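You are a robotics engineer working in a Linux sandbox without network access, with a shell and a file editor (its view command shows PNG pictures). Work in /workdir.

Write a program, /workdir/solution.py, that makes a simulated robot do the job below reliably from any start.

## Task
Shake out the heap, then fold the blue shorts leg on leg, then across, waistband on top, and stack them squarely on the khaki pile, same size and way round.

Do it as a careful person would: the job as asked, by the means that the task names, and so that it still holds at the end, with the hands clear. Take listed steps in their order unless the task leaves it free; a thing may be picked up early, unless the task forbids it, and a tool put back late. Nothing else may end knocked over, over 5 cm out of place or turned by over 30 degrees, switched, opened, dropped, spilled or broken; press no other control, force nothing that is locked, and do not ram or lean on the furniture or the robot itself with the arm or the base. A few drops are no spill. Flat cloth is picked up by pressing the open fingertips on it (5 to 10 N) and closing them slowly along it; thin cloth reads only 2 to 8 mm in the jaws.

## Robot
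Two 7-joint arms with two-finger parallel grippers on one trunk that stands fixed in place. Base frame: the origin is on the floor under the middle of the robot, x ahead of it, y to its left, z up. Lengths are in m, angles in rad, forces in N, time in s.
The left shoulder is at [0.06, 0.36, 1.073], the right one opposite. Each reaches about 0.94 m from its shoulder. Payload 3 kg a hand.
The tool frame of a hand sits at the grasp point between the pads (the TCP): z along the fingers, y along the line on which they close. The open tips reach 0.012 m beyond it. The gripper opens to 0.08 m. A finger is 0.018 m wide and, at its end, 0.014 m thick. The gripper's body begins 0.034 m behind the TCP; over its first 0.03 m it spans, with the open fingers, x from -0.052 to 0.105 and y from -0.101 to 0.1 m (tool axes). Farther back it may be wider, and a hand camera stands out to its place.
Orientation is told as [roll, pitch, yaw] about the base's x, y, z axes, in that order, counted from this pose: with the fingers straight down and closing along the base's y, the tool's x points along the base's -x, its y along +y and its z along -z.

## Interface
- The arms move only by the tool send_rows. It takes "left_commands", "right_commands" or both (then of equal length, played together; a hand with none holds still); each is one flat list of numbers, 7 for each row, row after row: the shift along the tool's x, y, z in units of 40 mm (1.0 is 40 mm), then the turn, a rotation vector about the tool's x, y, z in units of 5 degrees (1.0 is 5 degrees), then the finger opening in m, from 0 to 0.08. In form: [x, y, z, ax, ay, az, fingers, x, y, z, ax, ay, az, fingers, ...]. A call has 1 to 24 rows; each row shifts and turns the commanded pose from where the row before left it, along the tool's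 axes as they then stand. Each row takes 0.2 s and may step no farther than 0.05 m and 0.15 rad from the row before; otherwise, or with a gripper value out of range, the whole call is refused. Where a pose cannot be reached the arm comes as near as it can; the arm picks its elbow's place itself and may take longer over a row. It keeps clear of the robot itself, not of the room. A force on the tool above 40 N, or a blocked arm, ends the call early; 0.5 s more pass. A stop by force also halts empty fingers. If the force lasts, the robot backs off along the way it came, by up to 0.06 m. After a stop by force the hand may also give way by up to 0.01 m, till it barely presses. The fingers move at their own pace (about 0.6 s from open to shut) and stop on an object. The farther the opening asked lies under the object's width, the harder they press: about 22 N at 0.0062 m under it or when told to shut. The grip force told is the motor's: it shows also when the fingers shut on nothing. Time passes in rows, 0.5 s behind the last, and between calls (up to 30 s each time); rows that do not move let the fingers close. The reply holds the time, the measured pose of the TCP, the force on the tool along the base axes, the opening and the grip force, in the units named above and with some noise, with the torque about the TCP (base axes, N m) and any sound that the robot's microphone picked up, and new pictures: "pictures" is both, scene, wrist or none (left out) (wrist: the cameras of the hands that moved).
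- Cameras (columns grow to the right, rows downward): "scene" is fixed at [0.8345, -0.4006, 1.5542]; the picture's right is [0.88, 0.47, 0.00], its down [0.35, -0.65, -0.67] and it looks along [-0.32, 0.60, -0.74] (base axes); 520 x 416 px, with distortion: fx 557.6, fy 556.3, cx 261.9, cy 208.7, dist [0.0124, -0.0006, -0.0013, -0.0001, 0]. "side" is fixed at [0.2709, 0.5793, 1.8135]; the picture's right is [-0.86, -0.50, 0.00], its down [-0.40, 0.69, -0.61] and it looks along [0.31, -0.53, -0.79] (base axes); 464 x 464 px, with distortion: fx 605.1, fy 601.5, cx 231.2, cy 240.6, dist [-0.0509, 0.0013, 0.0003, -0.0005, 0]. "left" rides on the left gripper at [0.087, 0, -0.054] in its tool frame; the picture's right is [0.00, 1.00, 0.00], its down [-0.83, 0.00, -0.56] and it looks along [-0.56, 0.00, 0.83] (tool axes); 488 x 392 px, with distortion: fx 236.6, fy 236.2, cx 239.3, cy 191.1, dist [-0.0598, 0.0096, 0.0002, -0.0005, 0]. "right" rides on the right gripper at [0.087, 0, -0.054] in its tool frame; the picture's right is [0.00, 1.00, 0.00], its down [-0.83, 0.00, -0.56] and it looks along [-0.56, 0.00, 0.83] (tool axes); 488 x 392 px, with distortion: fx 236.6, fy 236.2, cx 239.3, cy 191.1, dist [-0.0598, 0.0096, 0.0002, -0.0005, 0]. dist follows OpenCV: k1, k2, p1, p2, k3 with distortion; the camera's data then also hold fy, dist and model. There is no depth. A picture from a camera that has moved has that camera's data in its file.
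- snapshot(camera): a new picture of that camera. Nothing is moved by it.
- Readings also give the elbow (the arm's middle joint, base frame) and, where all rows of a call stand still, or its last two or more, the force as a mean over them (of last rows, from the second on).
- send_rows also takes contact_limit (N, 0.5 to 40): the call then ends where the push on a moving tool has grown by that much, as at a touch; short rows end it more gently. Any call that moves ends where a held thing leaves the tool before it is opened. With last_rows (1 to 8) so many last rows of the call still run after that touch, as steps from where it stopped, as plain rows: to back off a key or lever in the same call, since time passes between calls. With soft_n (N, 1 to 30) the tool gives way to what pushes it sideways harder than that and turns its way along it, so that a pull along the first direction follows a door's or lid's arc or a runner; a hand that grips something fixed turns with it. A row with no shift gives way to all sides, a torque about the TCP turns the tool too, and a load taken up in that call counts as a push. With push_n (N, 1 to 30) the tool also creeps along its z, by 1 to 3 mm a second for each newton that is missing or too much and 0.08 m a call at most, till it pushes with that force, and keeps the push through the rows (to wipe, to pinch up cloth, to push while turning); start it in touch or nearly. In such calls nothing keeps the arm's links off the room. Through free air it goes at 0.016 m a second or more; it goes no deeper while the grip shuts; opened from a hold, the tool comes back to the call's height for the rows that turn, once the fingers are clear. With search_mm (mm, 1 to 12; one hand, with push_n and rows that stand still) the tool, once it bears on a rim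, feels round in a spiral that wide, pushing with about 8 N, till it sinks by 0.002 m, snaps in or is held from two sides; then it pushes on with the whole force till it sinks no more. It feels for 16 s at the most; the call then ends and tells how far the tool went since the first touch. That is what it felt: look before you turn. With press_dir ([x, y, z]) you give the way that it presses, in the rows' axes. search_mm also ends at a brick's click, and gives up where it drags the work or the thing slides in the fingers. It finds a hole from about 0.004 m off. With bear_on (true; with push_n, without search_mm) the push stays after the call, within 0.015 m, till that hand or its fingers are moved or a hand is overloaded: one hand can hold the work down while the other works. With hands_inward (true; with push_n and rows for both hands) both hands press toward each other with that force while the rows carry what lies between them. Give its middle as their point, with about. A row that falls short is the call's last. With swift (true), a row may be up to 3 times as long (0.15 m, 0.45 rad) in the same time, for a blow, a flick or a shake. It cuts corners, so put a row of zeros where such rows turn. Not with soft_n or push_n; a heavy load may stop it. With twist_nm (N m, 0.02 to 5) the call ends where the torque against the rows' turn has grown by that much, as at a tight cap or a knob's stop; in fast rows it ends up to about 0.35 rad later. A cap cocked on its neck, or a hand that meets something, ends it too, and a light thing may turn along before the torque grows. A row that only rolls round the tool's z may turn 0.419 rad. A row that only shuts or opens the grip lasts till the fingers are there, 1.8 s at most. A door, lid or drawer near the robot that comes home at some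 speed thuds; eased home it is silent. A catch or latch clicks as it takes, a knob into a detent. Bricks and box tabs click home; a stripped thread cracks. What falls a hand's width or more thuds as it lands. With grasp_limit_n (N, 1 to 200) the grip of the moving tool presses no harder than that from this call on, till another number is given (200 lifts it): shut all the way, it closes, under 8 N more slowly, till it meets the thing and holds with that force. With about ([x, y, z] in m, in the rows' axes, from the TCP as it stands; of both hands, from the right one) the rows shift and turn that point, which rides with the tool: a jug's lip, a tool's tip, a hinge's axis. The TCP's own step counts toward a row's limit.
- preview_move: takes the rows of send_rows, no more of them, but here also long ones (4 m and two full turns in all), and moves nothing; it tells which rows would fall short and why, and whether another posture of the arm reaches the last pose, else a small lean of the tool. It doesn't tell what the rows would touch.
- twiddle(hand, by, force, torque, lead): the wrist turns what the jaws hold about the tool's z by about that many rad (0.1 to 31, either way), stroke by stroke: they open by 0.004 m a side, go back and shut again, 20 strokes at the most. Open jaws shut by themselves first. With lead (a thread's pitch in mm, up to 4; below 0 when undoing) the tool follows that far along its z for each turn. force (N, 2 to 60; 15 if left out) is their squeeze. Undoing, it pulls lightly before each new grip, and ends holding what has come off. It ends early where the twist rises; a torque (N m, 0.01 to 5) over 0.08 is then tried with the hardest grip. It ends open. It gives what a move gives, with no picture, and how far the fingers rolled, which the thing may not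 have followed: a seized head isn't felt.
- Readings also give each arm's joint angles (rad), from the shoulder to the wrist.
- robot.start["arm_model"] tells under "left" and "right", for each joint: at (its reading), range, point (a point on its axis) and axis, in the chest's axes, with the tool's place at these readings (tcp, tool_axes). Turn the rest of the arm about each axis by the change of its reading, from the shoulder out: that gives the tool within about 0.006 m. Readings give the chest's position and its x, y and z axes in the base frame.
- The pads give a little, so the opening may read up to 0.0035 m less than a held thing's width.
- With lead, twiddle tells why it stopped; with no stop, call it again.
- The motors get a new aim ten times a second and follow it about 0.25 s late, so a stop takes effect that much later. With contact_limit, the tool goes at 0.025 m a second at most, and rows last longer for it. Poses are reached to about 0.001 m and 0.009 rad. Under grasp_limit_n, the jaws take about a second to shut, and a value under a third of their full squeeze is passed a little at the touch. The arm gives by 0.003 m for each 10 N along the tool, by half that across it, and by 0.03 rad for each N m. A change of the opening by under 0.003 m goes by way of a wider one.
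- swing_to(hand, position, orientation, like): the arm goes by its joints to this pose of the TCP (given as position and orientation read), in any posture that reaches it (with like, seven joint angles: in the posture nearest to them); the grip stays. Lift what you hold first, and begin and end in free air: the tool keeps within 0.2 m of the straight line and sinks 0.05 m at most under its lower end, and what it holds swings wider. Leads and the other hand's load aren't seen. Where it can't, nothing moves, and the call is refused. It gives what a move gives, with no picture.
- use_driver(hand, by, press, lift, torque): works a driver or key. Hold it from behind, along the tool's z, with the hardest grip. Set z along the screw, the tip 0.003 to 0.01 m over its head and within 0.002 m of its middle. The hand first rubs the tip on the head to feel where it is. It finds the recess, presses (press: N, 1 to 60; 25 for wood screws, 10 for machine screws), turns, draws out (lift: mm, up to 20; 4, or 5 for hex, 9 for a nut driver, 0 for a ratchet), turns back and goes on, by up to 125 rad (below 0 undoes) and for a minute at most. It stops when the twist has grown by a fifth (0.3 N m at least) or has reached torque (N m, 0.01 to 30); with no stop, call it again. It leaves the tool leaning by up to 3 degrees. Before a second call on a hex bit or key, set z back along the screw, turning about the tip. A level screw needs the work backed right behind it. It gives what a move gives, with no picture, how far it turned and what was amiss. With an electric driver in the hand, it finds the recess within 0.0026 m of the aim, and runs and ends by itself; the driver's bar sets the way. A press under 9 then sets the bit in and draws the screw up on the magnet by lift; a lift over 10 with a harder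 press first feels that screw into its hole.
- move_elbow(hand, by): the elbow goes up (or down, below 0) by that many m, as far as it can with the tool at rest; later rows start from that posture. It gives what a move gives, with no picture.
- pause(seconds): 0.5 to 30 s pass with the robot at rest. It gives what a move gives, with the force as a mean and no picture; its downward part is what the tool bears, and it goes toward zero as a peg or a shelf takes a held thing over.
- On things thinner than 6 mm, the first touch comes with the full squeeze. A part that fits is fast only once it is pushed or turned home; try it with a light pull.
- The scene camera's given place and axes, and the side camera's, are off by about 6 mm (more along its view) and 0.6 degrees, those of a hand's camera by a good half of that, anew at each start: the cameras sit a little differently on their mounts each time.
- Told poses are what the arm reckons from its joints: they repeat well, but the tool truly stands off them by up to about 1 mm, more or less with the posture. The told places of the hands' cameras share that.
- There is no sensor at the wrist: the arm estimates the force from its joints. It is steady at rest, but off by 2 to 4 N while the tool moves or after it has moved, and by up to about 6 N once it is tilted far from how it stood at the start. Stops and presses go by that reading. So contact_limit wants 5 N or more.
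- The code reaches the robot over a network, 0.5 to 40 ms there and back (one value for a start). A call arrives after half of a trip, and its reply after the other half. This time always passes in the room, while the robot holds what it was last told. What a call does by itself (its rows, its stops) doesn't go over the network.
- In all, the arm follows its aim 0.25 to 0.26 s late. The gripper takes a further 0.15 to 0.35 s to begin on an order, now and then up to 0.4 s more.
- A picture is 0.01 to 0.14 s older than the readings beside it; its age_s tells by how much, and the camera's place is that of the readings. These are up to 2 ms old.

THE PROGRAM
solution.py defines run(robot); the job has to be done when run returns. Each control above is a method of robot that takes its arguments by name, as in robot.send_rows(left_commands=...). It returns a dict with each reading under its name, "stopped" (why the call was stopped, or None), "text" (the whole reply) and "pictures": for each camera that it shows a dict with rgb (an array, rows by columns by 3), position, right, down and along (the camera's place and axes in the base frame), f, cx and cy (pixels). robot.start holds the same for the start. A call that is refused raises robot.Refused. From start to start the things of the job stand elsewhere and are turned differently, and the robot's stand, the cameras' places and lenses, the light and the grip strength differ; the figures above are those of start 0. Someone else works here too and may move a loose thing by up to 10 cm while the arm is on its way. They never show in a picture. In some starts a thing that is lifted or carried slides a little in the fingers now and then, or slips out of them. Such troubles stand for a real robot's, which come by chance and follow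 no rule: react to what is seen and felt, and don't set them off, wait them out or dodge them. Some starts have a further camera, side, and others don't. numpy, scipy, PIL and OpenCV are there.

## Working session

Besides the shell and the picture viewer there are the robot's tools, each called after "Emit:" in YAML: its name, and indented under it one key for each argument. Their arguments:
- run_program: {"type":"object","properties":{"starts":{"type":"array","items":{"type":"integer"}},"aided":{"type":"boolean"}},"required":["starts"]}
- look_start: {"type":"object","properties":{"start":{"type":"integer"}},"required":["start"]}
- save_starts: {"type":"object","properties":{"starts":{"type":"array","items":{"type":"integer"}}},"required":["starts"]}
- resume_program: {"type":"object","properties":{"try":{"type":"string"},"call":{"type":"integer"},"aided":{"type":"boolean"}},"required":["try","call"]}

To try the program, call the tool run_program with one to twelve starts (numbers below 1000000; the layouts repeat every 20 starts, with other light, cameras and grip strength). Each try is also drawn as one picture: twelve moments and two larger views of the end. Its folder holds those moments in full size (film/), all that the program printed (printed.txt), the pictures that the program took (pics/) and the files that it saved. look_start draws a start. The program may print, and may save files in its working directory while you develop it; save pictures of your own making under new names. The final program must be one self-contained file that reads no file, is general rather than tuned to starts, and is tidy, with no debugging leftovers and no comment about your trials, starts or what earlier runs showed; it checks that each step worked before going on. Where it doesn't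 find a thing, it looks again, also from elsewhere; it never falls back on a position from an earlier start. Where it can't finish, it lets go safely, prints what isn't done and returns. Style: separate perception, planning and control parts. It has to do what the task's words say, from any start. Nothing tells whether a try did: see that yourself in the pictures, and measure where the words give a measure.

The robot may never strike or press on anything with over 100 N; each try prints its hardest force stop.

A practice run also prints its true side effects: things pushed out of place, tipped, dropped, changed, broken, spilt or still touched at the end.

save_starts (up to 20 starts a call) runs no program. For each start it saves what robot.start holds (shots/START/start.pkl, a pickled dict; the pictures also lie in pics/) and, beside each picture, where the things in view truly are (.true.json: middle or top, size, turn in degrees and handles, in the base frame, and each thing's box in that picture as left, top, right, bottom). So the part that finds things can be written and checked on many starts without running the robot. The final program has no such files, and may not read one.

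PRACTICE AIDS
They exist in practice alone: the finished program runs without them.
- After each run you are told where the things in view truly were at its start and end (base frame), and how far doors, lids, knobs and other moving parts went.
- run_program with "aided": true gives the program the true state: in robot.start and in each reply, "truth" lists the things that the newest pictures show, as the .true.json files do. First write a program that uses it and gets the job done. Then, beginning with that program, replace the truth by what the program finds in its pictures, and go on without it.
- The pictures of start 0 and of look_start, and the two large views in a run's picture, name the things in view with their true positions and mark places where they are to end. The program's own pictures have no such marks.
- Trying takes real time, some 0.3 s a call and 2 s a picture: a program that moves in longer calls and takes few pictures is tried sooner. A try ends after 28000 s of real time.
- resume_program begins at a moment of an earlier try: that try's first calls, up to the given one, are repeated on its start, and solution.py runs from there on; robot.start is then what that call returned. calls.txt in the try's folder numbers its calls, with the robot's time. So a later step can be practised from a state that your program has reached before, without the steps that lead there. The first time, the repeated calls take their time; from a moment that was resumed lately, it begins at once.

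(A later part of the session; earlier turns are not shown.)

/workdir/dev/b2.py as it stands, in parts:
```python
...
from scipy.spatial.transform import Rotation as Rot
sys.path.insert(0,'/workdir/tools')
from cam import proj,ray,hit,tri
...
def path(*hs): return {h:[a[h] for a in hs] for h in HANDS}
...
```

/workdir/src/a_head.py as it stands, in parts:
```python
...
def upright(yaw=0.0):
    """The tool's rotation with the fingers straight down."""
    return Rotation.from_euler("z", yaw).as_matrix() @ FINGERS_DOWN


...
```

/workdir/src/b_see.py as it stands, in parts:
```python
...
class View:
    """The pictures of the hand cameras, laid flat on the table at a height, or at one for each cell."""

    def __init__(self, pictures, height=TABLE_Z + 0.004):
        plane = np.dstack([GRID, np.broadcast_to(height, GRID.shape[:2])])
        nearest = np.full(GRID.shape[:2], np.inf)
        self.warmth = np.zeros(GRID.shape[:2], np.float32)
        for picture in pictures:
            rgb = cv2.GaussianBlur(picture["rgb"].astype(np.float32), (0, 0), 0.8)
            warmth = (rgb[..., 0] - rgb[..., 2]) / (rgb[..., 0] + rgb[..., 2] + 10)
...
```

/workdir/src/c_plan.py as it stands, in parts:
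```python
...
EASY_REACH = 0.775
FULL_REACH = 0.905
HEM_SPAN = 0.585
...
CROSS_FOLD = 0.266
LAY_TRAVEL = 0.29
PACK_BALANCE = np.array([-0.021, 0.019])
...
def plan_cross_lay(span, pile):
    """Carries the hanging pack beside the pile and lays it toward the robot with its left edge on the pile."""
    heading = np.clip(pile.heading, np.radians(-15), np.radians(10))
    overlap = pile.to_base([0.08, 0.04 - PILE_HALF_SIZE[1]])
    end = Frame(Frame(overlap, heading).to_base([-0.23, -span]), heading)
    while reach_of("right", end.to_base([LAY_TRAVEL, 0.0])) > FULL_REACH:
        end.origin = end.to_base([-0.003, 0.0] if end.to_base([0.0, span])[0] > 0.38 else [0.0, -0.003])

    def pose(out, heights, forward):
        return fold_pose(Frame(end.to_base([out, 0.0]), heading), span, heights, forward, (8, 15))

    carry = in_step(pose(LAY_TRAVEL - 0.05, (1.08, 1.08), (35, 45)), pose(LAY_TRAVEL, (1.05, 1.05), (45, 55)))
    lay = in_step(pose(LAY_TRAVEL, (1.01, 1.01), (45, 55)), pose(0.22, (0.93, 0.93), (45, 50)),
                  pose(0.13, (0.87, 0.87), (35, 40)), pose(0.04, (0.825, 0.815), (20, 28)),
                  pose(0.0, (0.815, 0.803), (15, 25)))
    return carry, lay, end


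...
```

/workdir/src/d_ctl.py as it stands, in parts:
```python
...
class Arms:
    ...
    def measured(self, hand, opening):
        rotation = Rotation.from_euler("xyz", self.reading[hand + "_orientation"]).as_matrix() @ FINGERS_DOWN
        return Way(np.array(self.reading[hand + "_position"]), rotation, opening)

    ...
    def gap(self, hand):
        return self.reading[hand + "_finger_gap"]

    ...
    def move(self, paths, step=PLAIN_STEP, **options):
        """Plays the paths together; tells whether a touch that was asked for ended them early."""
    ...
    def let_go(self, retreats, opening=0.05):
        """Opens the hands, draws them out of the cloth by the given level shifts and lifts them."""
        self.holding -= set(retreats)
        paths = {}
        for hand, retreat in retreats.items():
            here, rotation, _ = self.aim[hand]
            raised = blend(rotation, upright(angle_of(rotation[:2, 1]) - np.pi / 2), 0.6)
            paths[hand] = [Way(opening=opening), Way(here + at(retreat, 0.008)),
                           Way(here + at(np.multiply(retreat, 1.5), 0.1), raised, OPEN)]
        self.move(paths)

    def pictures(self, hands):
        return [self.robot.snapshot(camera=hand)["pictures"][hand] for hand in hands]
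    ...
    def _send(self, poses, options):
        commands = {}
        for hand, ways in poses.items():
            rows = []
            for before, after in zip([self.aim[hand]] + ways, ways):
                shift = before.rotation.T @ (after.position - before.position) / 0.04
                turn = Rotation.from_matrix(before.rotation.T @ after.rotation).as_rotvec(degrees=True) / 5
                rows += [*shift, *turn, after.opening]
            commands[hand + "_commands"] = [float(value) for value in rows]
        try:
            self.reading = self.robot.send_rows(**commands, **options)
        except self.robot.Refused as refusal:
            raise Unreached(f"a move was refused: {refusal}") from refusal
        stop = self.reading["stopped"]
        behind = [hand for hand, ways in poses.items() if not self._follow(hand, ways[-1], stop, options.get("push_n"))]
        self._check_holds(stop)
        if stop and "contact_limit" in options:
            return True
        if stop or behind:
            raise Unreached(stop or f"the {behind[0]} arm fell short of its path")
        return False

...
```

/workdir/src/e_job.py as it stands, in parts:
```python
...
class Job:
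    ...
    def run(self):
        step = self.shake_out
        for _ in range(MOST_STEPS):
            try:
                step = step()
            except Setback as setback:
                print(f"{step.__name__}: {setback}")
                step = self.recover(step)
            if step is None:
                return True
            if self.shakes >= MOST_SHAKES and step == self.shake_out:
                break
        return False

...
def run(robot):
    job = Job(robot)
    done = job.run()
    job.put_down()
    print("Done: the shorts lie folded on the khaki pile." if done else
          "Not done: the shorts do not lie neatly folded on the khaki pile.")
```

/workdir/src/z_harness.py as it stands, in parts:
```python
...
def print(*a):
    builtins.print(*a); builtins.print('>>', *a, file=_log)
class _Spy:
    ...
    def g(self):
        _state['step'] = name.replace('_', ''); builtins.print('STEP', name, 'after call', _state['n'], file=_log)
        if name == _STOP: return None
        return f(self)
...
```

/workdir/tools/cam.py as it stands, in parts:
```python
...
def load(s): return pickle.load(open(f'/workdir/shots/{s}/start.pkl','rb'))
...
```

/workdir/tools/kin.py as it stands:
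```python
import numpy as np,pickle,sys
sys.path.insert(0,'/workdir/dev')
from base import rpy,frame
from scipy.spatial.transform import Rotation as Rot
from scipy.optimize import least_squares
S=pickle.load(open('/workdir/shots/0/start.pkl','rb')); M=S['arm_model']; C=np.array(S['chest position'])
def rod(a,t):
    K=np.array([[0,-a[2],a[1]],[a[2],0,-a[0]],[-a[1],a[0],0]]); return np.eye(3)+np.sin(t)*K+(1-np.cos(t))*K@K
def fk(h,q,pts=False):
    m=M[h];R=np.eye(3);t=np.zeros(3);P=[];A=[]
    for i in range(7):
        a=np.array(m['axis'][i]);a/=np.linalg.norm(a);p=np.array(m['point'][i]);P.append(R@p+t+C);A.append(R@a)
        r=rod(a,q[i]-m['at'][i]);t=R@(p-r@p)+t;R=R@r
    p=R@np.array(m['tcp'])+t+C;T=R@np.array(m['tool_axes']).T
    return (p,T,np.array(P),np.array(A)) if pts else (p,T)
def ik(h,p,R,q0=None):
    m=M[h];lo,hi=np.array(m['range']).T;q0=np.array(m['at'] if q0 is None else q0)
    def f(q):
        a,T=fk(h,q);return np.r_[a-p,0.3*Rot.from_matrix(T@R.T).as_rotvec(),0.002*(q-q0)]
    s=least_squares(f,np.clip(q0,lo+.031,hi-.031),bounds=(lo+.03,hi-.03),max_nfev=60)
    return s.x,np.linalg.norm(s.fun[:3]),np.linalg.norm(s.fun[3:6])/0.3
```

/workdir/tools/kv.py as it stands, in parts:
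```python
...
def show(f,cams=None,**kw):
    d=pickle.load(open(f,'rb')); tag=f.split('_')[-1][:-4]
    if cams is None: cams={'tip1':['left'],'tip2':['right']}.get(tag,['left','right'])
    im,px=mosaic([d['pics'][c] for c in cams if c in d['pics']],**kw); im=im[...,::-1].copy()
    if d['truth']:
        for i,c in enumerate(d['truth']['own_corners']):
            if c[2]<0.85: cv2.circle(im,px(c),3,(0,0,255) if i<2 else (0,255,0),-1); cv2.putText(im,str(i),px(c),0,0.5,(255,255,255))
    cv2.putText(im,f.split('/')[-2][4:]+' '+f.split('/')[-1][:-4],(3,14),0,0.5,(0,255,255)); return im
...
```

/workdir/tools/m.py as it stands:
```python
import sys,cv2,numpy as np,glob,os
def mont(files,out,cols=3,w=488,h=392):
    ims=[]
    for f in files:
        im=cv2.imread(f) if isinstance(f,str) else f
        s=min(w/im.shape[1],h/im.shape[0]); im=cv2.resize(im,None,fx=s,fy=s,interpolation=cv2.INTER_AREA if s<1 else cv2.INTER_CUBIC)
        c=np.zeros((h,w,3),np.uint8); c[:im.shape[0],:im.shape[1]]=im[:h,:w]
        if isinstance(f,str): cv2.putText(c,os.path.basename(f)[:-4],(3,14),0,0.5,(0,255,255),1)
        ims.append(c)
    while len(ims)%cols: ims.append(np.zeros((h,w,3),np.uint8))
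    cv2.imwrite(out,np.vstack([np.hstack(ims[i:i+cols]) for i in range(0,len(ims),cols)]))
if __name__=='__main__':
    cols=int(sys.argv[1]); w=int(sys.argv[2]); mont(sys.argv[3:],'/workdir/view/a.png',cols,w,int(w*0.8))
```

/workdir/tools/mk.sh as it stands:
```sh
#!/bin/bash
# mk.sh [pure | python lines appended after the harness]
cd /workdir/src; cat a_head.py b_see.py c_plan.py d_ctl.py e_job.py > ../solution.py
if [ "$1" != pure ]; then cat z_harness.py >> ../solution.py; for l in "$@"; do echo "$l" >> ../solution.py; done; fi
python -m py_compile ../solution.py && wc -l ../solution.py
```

```bash
cd /workdir; cat > tools/mock.py <<'E'
import sys,os,pickle,glob
os.chdir('/tmp'); sys.path[:0]=['/workdir/dev','/workdir/tools']
import kin, numpy as np
from scipy.spatial.transform import Rotation as Rot
src=''.join(open(f'/workdir/src/{n}.py').read() for n in('a_head','b_see','c_plan','d_ctl','e_job'))
G={'__name__':'sol'}; import types; mod=types.ModuleType('sol'); sys.modules['sol']=mod; exec(compile(src,'sol','exec'),mod.__dict__)
P=lambda f: pickle.load(open(f'/workdir/runs/{f}.pkl','rb'))['pics']
seq=[('005_start10/k01_heap','left'),('005_start10/k01_heap','right'),('005_start10/k02_tip1','left'),('005_start0/k03_tip2','right'),('005_start1/k02_tip1','left'),('005_start10/k03_tip2','right'),
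('005_start10/k05_laid','left'),('005_start10/k05_laid','right'),('005_start10/k07_flat','left'),('005_start10/k07_flat','right'),('010_start10/k01_half','left'),('010_start10/k01_half','right'),('016_start10/k01_pack','left'),('012_start10/k01_end','left')]
class Refused(Exception): pass
class Mock:
    Refused=Refused
    def __init__(s):
        s.start=pickle.load(open('/workdir/shots/0/start.pkl','rb')); s.p={h:np.array(s.start[h+'_position']) for h in mod.HANDS}; s.R={h:mod.upright() for h in mod.HANDS}; s.g={h:0.08 for h in mod.HANDS}; s.q={h:None for h in mod.HANDS}; s.n=0
    def rep(s):
        o={'stopped':None}
        for h in mod.HANDS: o[h+'_position']=list(s.p[h]); o[h+'_orientation']=list(Rot.from_matrix(s.R[h]@mod.FINGERS_DOWN).as_euler('xyz')); o[h+'_finger_gap']=max(s.g[h],0.005)
        return o
    def send_rows(s,swift=False,**kw):
        s.n+=1; msg=''
        for h in mod.HANDS:
            rows=np.reshape(kw.get(h+'_commands',[]),(-1,7)); assert len(rows)<=24; worst=0
            for r in rows:
                assert np.linalg.norm(r[:3])*0.04<=(0.15 if swift else 0.05) and np.radians(np.linalg.norm(r[3:6])*5)<=(0.45 if swift else 0.15) and 0<=r[6]<=0.08,r
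                s.p[h]=s.p[h]+s.R[h]@r[:3]*0.04; s.R[h]=s.R[h]@Rot.from_rotvec(np.radians(r[3:6]*5)).as_matrix(); s.g[h]=r[6]
                s.q[h],e1,e2=kin.ik(h,s.p[h],s.R[h],s.q[h]); worst=max(worst,e1,e2*0.1)
            if len(rows): msg+=f' {h[0]}{len(rows)} {s.p[h].round(3)} g{s.g[h]:.3f}'+(f' !!{worst:.3f} {s.q[h].round(2)}' if worst>0.003 else '')
        print(s.n,msg,[k for k in kw if 'commands' not in k]); return s.rep()
    def snapshot(s,camera):
        f,c=seq.pop(0); print('   snap',camera,f,c); return {'pictures':{camera:P(f)[c]}}
mod.run(Mock())
E
python tools/mock.py 2>&1 | tail -100 | cut -c1-190
```

```text
1  l5 [0.44 0.33 1.17] g0.080 r5 [ 0.44 -0.02  1.17] g0.080 []
   snap left 005_start10/k01_heap left
   snap right 005_start10/k01_heap right
2  l9 [0.575 0.223 0.92 ] g0.080 r9 [ 0.42 -0.25  1.1 ] g0.080 []
3  l4 [0.575 0.223 0.78 ] g0.060 []
4  l8 [0.575 0.223 0.78 ] g0.000 ['push_n']
5  l10 [0.48  0.105 1.522] g0.000 r10 [ 0.42 -0.25  1.1 ] g0.080 []
6  l4 [0.48  0.105 1.522] g0.000 []
7  l11 [0.5   0.395 1.022] g0.000 r11 [ 0.42  -0.095  1.05 ] g0.080 []
   snap right 005_start10/k02_tip1 left
shake_out: the tip of the shorts does not lie free on the table
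Traceback (most recent call last):
  File "sol", line 766, in run
  File "sol", line 812, in shake_out
  File "sol", line 443, in plan_tail_pinch
sol.Setback: the tip of the shorts does not lie free on the table

During handling of the above exception, another exception occurred:

Traceback (most recent call last):
  File "/workdir/tools/mock.py", line 31, in <module>
    mod.run(Mock())
    ~~~~~~~^^^^^^^^
  File "sol", line 967, in run
  File "sol", line 769, in run
  File "sol", line 949, in recover
  File "sol", line 657, in let_go
  File "sol", line 618, in move
  File "sol", line 681, in _interpolate
ValueError: max() iterable argument is empty
```

```bash
cd /workdir; python - <<'E'
p='src/d_ctl.py'; s=open(p).read()
s=s.replace("        self.move(paths)\n\n    def pictures","        if paths:\n            self.move(paths)\n\n    def pictures")
open(p,'w').write(s)
p='tools/mock.py'; s=open(p).read()
s=s.replace("('005_start10/k02_tip1','left'),('005_start0/k03_tip2','right'),('005_start1/k02_tip1','left')","('005_start0/k03_tip2','right'),('005_start11/k02_tip1','left')")
open(p,'w').write(s)
E
python tools/mock.py 2>&1 | tail -100 | cut -c1-190
```

```text
1  l5 [0.44 0.33 1.17] g0.080 r5 [ 0.44 -0.02  1.17] g0.080 []
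   snap left 005_start10/k01_heap left
   snap right 005_start10/k01_heap right
2  l9 [0.575 0.223 0.92 ] g0.080 r9 [ 0.42 -0.25  1.1 ] g0.080 []
3  l4 [0.575 0.223 0.78 ] g0.060 []
4  l8 [0.575 0.223 0.78 ] g0.000 ['push_n']
5  l10 [0.48  0.105 1.522] g0.000 r10 [ 0.42 -0.25  1.1 ] g0.080 []
6  l4 [0.48  0.105 1.522] g0.000 []
7  l11 [0.5   0.395 1.022] g0.000 r11 [ 0.42  -0.095  1.05 ] g0.080 []
   snap right 005_start0/k03_tip2 right
8  r8 [0.519 0.059 0.768] g0.060 []
9  r8 [0.519 0.059 0.768] g0.000 ['push_n']
10  l3 [0.5   0.365 1.002] g0.000 r3 [0.519 0.059 0.968] g0.000 []
11  l4 [0.5   0.365 1.082] g0.080 []
12  l12 [0.42  0.52  1.102] g0.080 r12 [0.48  0.165 1.522] g0.000 []
13  l10 [0.42  0.365 1.052] g0.080 r10 [ 0.5   -0.125  1.132] g0.000 []
   snap left 005_start11/k02_tip1 left
14  l9 [0.494 0.199 0.77 ] g0.060 []
15  l8 [0.494 0.199 0.77 ] g0.000 ['push_n']
16  l3 [0.494 0.199 0.97 ] g0.000 r3 [ 0.5   -0.095  1.002] g0.000 []
17  r4 [ 0.5   -0.095  1.082] g0.080 []
18  l12 [0.48  0.105 1.522] g0.000 r12 [ 0.42  -0.25   1.102] g0.080 []
19  l10 [0.5   0.395 1.132] g0.000 r10 [ 0.42  -0.095  1.052] g0.080 []
   snap right 005_start10/k03_tip2 right
20  r8 [ 0.502 -0.044  0.77 ] g0.060 []
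21  r8 [ 0.502 -0.044  0.77 ] g0.000 ['push_n']
22  l7 [0.42  0.439 1.272] g0.000 r7 [ 0.42  -0.109  1.272] g0.000 []
23  l5 [0.42  0.449 1.272] g0.000 r5 [ 0.42  -0.119  1.272] g0.000 []
24  l19 [0.76  0.449 0.777] g0.000 r19 [ 0.76  -0.119  0.777] g0.000 []
25  l4 [0.778 0.449 0.877] g0.080 r4 [ 0.778 -0.119  0.877] g0.080 []
26  l7 [0.44  0.33  1.172] g0.080 r7 [ 0.44  -0.02   1.172] g0.080 []
   snap left 005_start10/k05_laid left
   snap right 005_start10/k05_laid right
27  l9 [0.416 0.319 0.768] g0.050 r9 [0.425 0.025 0.768] g0.050 []
28  l8 [0.416 0.319 0.768] g0.000 r8 [0.425 0.025 0.768] g0.000 ['push_n']
29  l2 [0.416 0.319 0.888] g0.000 r2 [0.425 0.025 0.888] g0.000 []
30  l5 [0.42  0.282 1.272] g0.000 r5 [ 0.42  -0.012  1.272] g0.000 []
31  l1 [0.42  0.307 1.272] g0.000 r1 [ 0.42  -0.037  1.272] g0.000 ['contact_limit']
32  l5 [0.42  0.308 1.272] g0.000 r5 [ 0.42  -0.028  1.272] g0.000 []
33  l19 [0.76  0.308 0.777] g0.000 r19 [ 0.76  -0.028  0.777] g0.000 []
34  l4 [0.778 0.308 0.877] g0.080 r4 [ 0.778 -0.028  0.877] g0.080 []
35  l7 [0.44  0.33  1.172] g0.080 r7 [ 0.44  -0.02   1.172] g0.080 []
   snap left 005_start10/k07_flat left
   snap right 005_start10/k07_flat right
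36  l9 [0.674 0.344 0.982] g0.080 r9 [0.37  0.2   0.982] g0.080 []
37  l9 [0.714 0.344 0.768] g0.038 r9 [0.359 0.435 0.768] g0.040 []
38  l8 [0.714 0.328 0.768] g0.000 r8 [0.371 0.423 0.768] g0.000 ['push_n']
39  l16 [ 0.706 -0.041  0.782] g0.000 r16 [ 0.352 -0.117  0.787] g0.000 []
40  l4 [ 0.705 -0.078  0.882] g0.080 r4 [ 0.321 -0.146  0.887] g0.080 []
41  l9 [0.44  0.33  1.172] g0.080 r9 [ 0.439 -0.021  1.172] g0.080 []
   snap left 010_start10/k01_half left
   snap right 010_start10/k01_half right
42  l7 [0.504 0.165 1.002] g0.080 r7 [ 0.501 -0.116  1.002] g0.080 []
43  l6 [0.534 0.125 0.77 ] g0.076 r6 [ 0.531 -0.076  0.77 ] g0.076 []
44  l8 [0.537 0.125 0.77 ] g0.000 r8 [ 0.528 -0.076  0.77 ] g0.000 ['push_n']
45  l7 [0.556 0.15  1.043] g0.000 r7 [ 0.553 -0.051  1.043] g0.000 []
46  l10 [0.664 0.478 1.053] g0.000 r10 [0.699 0.28  1.053] g0.000 []
47  l13 [0.378 0.427 0.818] g0.000 r13 [0.413 0.229 0.806] g0.000 []
48  l5 [0.356 0.424 0.918] g0.080 r5 [0.391 0.225 0.906] g0.080 []
49  r5 [0.42  0.03  1.103] g0.080 []
50  l7 [0.487 0.485 1.123] g0.080 r7 [ 0.42  -0.25   1.103] g0.080 []
   snap left 016_start10/k01_pack left
Far, left, near and right edge beyond the pile's, in mm: [ -63. -212.   99.  214.]
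51  l7 [0.499 0.47  0.809] g0.063 []
52  l8 [0.501 0.442 0.809] g0.000 ['push_n']
53  l10 [0.515 0.686 0.817] g0.000 []
54  l4 [0.51  0.708 0.917] g0.080 []
55  l5 [0.49  0.584 1.122] g0.080 r5 [ 0.42  -0.25   1.103] g0.080 []
   snap left 012_start10/k01_end left
The pack is out of shape.
56  l5 [0.44  0.33  1.172] g0.080 r5 [ 0.44  -0.02   1.173] g0.080 []
Traceback (most recent call last):
  File "/workdir/tools/mock.py", line 31, in <module>
    mod.run(Mock())
    ~~~~~~~^^^^^^^^
  File "sol", line 968, in run
  File "sol", line 767, in run
  File "sol", line 810, in shake_out
  File "sol", line 825, in pick_up
  File "sol", line 790, in survey
  File "sol", line 661, in pictures
  File "/workdir/tools/mock.py", line 30, in snapshot
    f,c=seq.pop(0); print('   snap',camera,f,c); return {'pictures':{camera:P(f)[c]}}
        ~~~~~~~^^^
IndexError: pop from empty list
```

```bash
cd /workdir; sed -i 's/^FULL_REACH = 0.905/FULL_REACH = 0.915/; s/^LAY_TRAVEL = 0.29/LAY_TRAVEL = 0.275/; s/0.08, 0.04 - PILE_HALF_SIZE/0.08, 0.055 - PILE_HALF_SIZE/; s/pose(0.22, (0.93/pose(0.21, (0.93/; s/pose(0.13, (0.87/pose(0.125, (0.87/' src/c_plan.py; tools/mk.sh "MOST_STEPS = 11" "MOST_SHAKES = 2"
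```

```text
1022 ../solution.py
```

Emit:
run_program:
  starts: [20,21,22,23,24,25,26,27,28,29]
  aided: true

```text
start 20: the program ran to its end; ended at 444 s after 164 calls; force stops 0; side effects: none; picture: runs/017_start20/film.png
truly, at the start (base frame, m): blue work shorts middle [0.557, 0.116, 0.781], its own corners (two of the hem, then the upper outer ends) [[0.603, 0.096, 0.752], [0.589, 0.225, 0.751], [0.473, 0.235, 0.755], [0.457, 0.079, 0.752]], the middle of its top edge [0.53, 0.192, 0.751], 19% lying open
truly, at the end (base frame, m): blue work shorts middle [0.588, 0.002, 0.757], its own corners (two of the hem, then the upper outer ends) [[0.358, -0.179, 0.752], [0.387, -0.137, 0.777], [0.813, -0.026, 0.796], [0.805, -0.036, 0.775]], the middle of its top edge [0.813, 0.139, 0.762], 47% lying open; folded khaki shorts middle [0.524, 0.584, 0.774], turned -98.0 degrees; folded khaki shorts middle [0.518, 0.592, 0.758], turned -100.0 degrees
fold_legs: the right hand holds no cloth
recover: the right arm fell short of its path
fold_legs: the right hand holds no cloth
recover: the left arm fell short of its path
fold_legs: the right hand holds no cloth
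recover: the left arm fell short of its path
The shorts do not lie flat in the middle of the table yet.
The shorts do not lie flat in the middle of the table yet.
fold_legs: stopped in row 7 (left hand): the held thing left the tool; the commanded pose is now the measured one
The shorts do not lie flat in the middle of the table yet.
The waistband does not lie free; shaking out again.
fold_legs: the left arm fell short of its path
Not done: the shorts do not lie neatly folded on the khaki pile.

start 21: the program ran to its end; ended at 147 s after 60 calls; force stops 0; side effects: none; picture: runs/017_start21/film.png
truly, at the start (base frame, m): blue work shorts middle [0.553, 0.125, 0.781], its own corners (two of the hem, then the upper outer ends) [[0.506, 0.145, 0.752], [0.521, 0.015, 0.751], [0.637, 0.006, 0.755], [0.652, 0.162, 0.752]], the middle of its top edge [0.58, 0.049, 0.752], 19% lying open; folded khaki shorts middle [0.524, 0.546, 0.774], turned -92.0 degrees; folded khaki shorts middle [0.515, 0.548, 0.758], turned -95.0 degrees
truly, at the end (base frame, m): blue work shorts middle [0.65, 0.224, 0.759], its own corners (two of the hem, then the upper outer ends) [[0.747, 0.482, 0.779], [0.75, -0.137, 0.767], [0.401, 0.159, 0.757], [0.612, 0.461, 0.803]], the middle of its top edge [0.494, 0.328, 0.757], 57% lying open; folded khaki shorts middle [0.524, 0.546, 0.774], turned -92.0 degrees; folded khaki shorts middle [0.515, 0.548, 0.758], turned -95.0 degrees
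The waistband does not lie free; shaking out again.
The waistband does not lie free; shaking out again.
Not done: the shorts do not lie neatly folded on the khaki pile.

start 22: the program ran to its end; ended at 109 s after 45 calls; force stops 0; side effects: none; picture: runs/017_start22/film.png
truly, at the start (base frame, m): blue work shorts middle [0.557, 0.116, 0.781], its own corners (two of the hem, then the upper outer ends) [[0.603, 0.096, 0.752], [0.589, 0.225, 0.751], [0.473, 0.235, 0.755], [0.457, 0.079, 0.752]], the middle of its top edge [0.53, 0.192, 0.751], 19% lying open; folded khaki shorts middle [0.507, 0.595, 0.774], turned -90.0 degrees
truly, at the end (base frame, m): blue work shorts middle [0.477, 0.074, 0.761], its own corners (two of the hem, then the upper outer ends) [[0.346, -0.169, 0.763], [0.442, 0.449, 0.761], [0.696, 0.053, 0.776], [0.484, -0.114, 0.779]], the middle of its top edge [0.542, 0.03, 0.801], 59% lying open; folded khaki shorts middle [0.507, 0.595, 0.774], turned -90.0 degrees; folded khaki shorts middle [0.498, 0.594, 0.758], turned -93.0 degrees
The shorts do not lie flat in the middle of the table yet.
The waistband does not lie free; shaking out again.
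shake_out: the left hand holds no cloth
Not done: the shorts do not lie neatly folded on the khaki pile.

start 23: the program ran to its end; ended at 314 s after 121 calls; force stops 0; side effects: none; picture: runs/017_start23/film.png
truly, at the start (base frame, m): blue work shorts middle [0.557, 0.116, 0.781], its own corners (two of the hem, then the upper outer ends) [[0.603, 0.096, 0.752], [0.589, 0.225, 0.751], [0.473, 0.234, 0.755], [0.458, 0.078, 0.752]], the middle of its top edge [0.53, 0.191, 0.751], 19% lying open
truly, at the end (base frame, m): blue work shorts middle [0.467, 0.392, 0.772], its own corners (two of the hem, then the upper outer ends) [[0.546, 0.236, 0.769], [0.504, 0.264, 0.752], [0.619, 0.35, 0.783], [0.62, 0.37, 0.757]], the middle of its top edge [0.618, 0.52, 0.798], 29% lying open; folded khaki shorts middle [0.526, 0.595, 0.774], turned -88.0 degrees; folded khaki shorts middle [0.518, 0.593, 0.758], turned -90.0 degrees
The waistband does not lie free; shaking out again.
The shorts do not lie flat in the middle of the table yet.
The shorts do not lie flat in the middle of the table yet.
fold_across: the left arm fell short of its path
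The legs do not lie on each other.
The shorts do not lie flat in the middle of the table yet.
The waistband does not lie free; shaking out again.
Not done: the shorts do not lie neatly folded on the khaki pile.

start 24: the program ran to its end; ended at 90 s after 35 calls; force stops 0; side effects: none; picture: runs/017_start24/film.png
truly, at the start (base frame, m): blue work shorts middle [0.557, 0.116, 0.781], its own corners (two of the hem, then the upper outer ends) [[0.603, 0.096, 0.752], [0.589, 0.225, 0.751], [0.473, 0.235, 0.755], [0.457, 0.079, 0.752]], the middle of its top edge [0.53, 0.192, 0.751], 19% lying open; folded khaki shorts middle [0.507, 0.549, 0.774], turned -88.0 degrees; folded khaki shorts middle [0.5, 0.547, 0.758], turned -90.0 degrees
truly, at the end (base frame, m): blue work shorts middle [0.652, 0.107, 0.765], its own corners (two of the hem, then the upper outer ends) [[0.766, -0.13, 0.78], [0.714, 0.469, 0.758], [0.442, 0.128, 0.765], [0.713, -0.126, 0.764]], the middle of its top edge [0.561, -0.021, 0.752], 46% lying open; folded khaki shorts middle [0.507, 0.549, 0.774], turned -88.0 degrees; folded khaki shorts middle [0.5, 0.547, 0.758], turned -90.0 degrees
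shake_out: the right hand holds no cloth
The waistband does not lie free; shaking out again.
Not done: the shorts do not lie neatly folded on the khaki pile.

start 25: the program ran to its end; ended at 225 s after 86 calls; force stops 0; side effects: none; picture: runs/017_start25/film.png
truly, at the start (base frame, m): blue work shorts middle [0.557, 0.116, 0.781], its own corners (two of the hem, then the upper outer ends) [[0.603, 0.096, 0.752], [0.589, 0.225, 0.751], [0.473, 0.235, 0.755], [0.457, 0.079, 0.752]], the middle of its top edge [0.53, 0.192, 0.751], 19% lying open
truly, at the end (base frame, m): blue work shorts middle [0.465, 0.348, 0.771], its own corners (two of the hem, then the upper outer ends) [[0.533, 0.169, 0.763], [0.494, 0.211, 0.752], [0.629, 0.348, 0.775], [0.626, 0.337, 0.771]], the middle of its top edge [0.602, 0.5, 0.785], 31% lying open; folded khaki shorts middle [0.517, 0.543, 0.774], turned -89.0 degrees; folded khaki shorts middle [0.509, 0.54, 0.758], turned -92.0 degrees
turn_over: stopped in row 7 (left hand): the held thing left the tool; the commanded pose is now the measured one
fold_across: stopped in row 5 (left hand): the arm was blocked (arm near the other arm); the commanded pose is now the measured one
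The legs do not lie on each other.
The shorts do not lie flat in the middle of the table yet.
The waistband does not lie free; shaking out again.
shake_out: the left hand holds no cloth
Not done: the shorts do not lie neatly folded on the khaki pile.

start 26: the program ran to its end; ended at 211 s after 81 calls; force stops 0; side effects: none; picture: runs/017_start26/film.png
truly, at the start (base frame, m): blue work shorts middle [0.557, 0.116, 0.781], its own corners (two of the hem, then the upper outer ends) [[0.603, 0.096, 0.752], [0.589, 0.225, 0.751], [0.473, 0.234, 0.755], [0.458, 0.078, 0.752]], the middle of its top edge [0.53, 0.191, 0.751], 19% lying open; folded khaki shorts middle [0.545, 0.564, 0.774], turned -79.0 degrees; folded khaki shorts middle [0.539, 0.568, 0.758], turned -82.0 degrees
truly, at the end (base frame, m): blue work shorts middle [0.608, 0.225, 0.762], its own corners (two of the hem, then the upper outer ends) [[0.777, -0.084, 0.764], [0.325, 0.373, 0.765], [0.728, 0.416, 0.785], [0.518, 0.283, 0.767]], the middle of its top edge [0.677, 0.358, 0.767], 53% lying open; folded khaki shorts middle [0.545, 0.564, 0.774], turned -79.0 degrees; folded khaki shorts middle [0.539, 0.568, 0.758], turned -82.0 degrees
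The waistband does not lie free; shaking out again.
The waistband does not lie free; shaking out again.
Not done: the shorts do not lie neatly folded on the khaki pile.

start 27: the program ran to its end; ended at 249 s after 92 calls; force stops 0; side effects: none; picture: runs/017_start27/film.png
truly, at the start (base frame, m): blue work shorts middle [0.557, 0.116, 0.781], its own corners (two of the hem, then the upper outer ends) [[0.603, 0.096, 0.752], [0.589, 0.225, 0.751], [0.473, 0.234, 0.755], [0.458, 0.078, 0.752]], the middle of its top edge [0.53, 0.191, 0.751], 19% lying open
truly, at the end (base frame, m): blue work shorts middle [0.681, 0.093, 0.762], its own corners (two of the hem, then the upper outer ends) [[0.763, 0.475, 0.764], [0.73, -0.137, 0.752], [0.789, -0.152, 0.761], [0.528, 0.085, 0.767]], the middle of its top edge [0.657, -0.042, 0.752], 41% lying open; folded khaki shorts middle [0.535, 0.549, 0.774], turned -87.0 degrees; folded khaki shorts middle [0.528, 0.549, 0.758], turned -89.0 degrees
fold_legs: the left arm fell short of its path
The shorts do not lie flat in the middle of the table yet.
The waistband does not lie free; shaking out again.
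The waistband does not lie free; shaking out again.
Not done: the shorts do not lie neatly folded on the khaki pile.

start 28: the program ran to its end; ended at 153 s after 60 calls; force stops 0; side effects: none; picture: runs/017_start28/film.png
truly, at the start (base frame, m): blue work shorts middle [0.557, 0.116, 0.781], its own corners (two of the hem, then the upper outer ends) [[0.603, 0.096, 0.752], [0.589, 0.225, 0.751], [0.473, 0.235, 0.755], [0.457, 0.079, 0.752]], the middle of its top edge [0.53, 0.192, 0.751], 19% lying open
truly, at the end (base frame, m): blue work shorts middle [0.614, 0.115, 0.759], its own corners (two of the hem, then the upper outer ends) [[0.339, -0.047, 0.765], [0.777, 0.462, 0.751], [0.48, 0.099, 0.784], [0.74, -0.135, 0.778]], the middle of its top edge [0.608, -0.029, 0.757], 57% lying open; folded khaki shorts middle [0.493, 0.561, 0.774], turned -88.0 degrees; folded khaki shorts middle [0.485, 0.559, 0.758], turned -91.0 degrees
The waistband does not lie free; shaking out again.
The waistband does not lie free; shaking out again.
Not done: the shorts do not lie neatly folded on the khaki pile.

start 29: the program ran to its end; ended at 124 s after 51 calls; force stops 0; side effects: none; picture: runs/017_start29/film.png
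truly, at the start (base frame, m): blue work shorts middle [0.557, 0.116, 0.781], its own corners (two of the hem, then the upper outer ends) [[0.603, 0.096, 0.752], [0.589, 0.225, 0.751], [0.473, 0.234, 0.755], [0.458, 0.078, 0.752]], the middle of its top edge [0.53, 0.191, 0.751], 19% lying open; folded khaki shorts middle [0.509, 0.556, 0.774], turned -97.0 degrees
truly, at the end (base frame, m): blue work shorts middle [0.576, 0.134, 0.755], its own corners (two of the hem, then the upper outer ends) [[0.359, -0.154, 0.767], [0.329, 0.424, 0.761], [0.733, 0.311, 0.788], [0.764, -0.025, 0.769]], the middle of its top edge [0.702, 0.133, 0.757], 89% lying open; folded khaki shorts middle [0.509, 0.556, 0.774], turned -97.0 degrees; folded khaki shorts middle [0.503, 0.563, 0.758], turned -99.0 degrees
The shorts do not lie flat in the middle of the table yet.
fold_legs: stopped in row 7 (left hand): the held thing left the tool; the commanded pose is now the measured one
The shorts do not lie flat in the middle of the table yet.
The waistband does not lie free; shaking out again.
shake_out: the left hand holds no cloth
Not done: the shorts do not lie neatly folded on the khaki pile.
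```

```bash
cd /workdir; python - <<'E'
p='/workdir/tools/kv.py'; s=open(p).read()
s=s.replace("if cams is None: cams={'tip1':['left'],'tip2':['right']}.get(tag,['left','right'])","if cams is None: cams=['left','right']")
s=s.replace("d=pickle.load(open(f,'rb')); tag","d=pickle.load(open(f,'rb')); tag")
open(p,'w').write(s)
E
python tools/kv.py 6 320 '017_*/k*turnover.pkl' '017_*/k*foldlegs.pkl' '017_*/k*foldacross.pkl'
```

```text
(no output)
```

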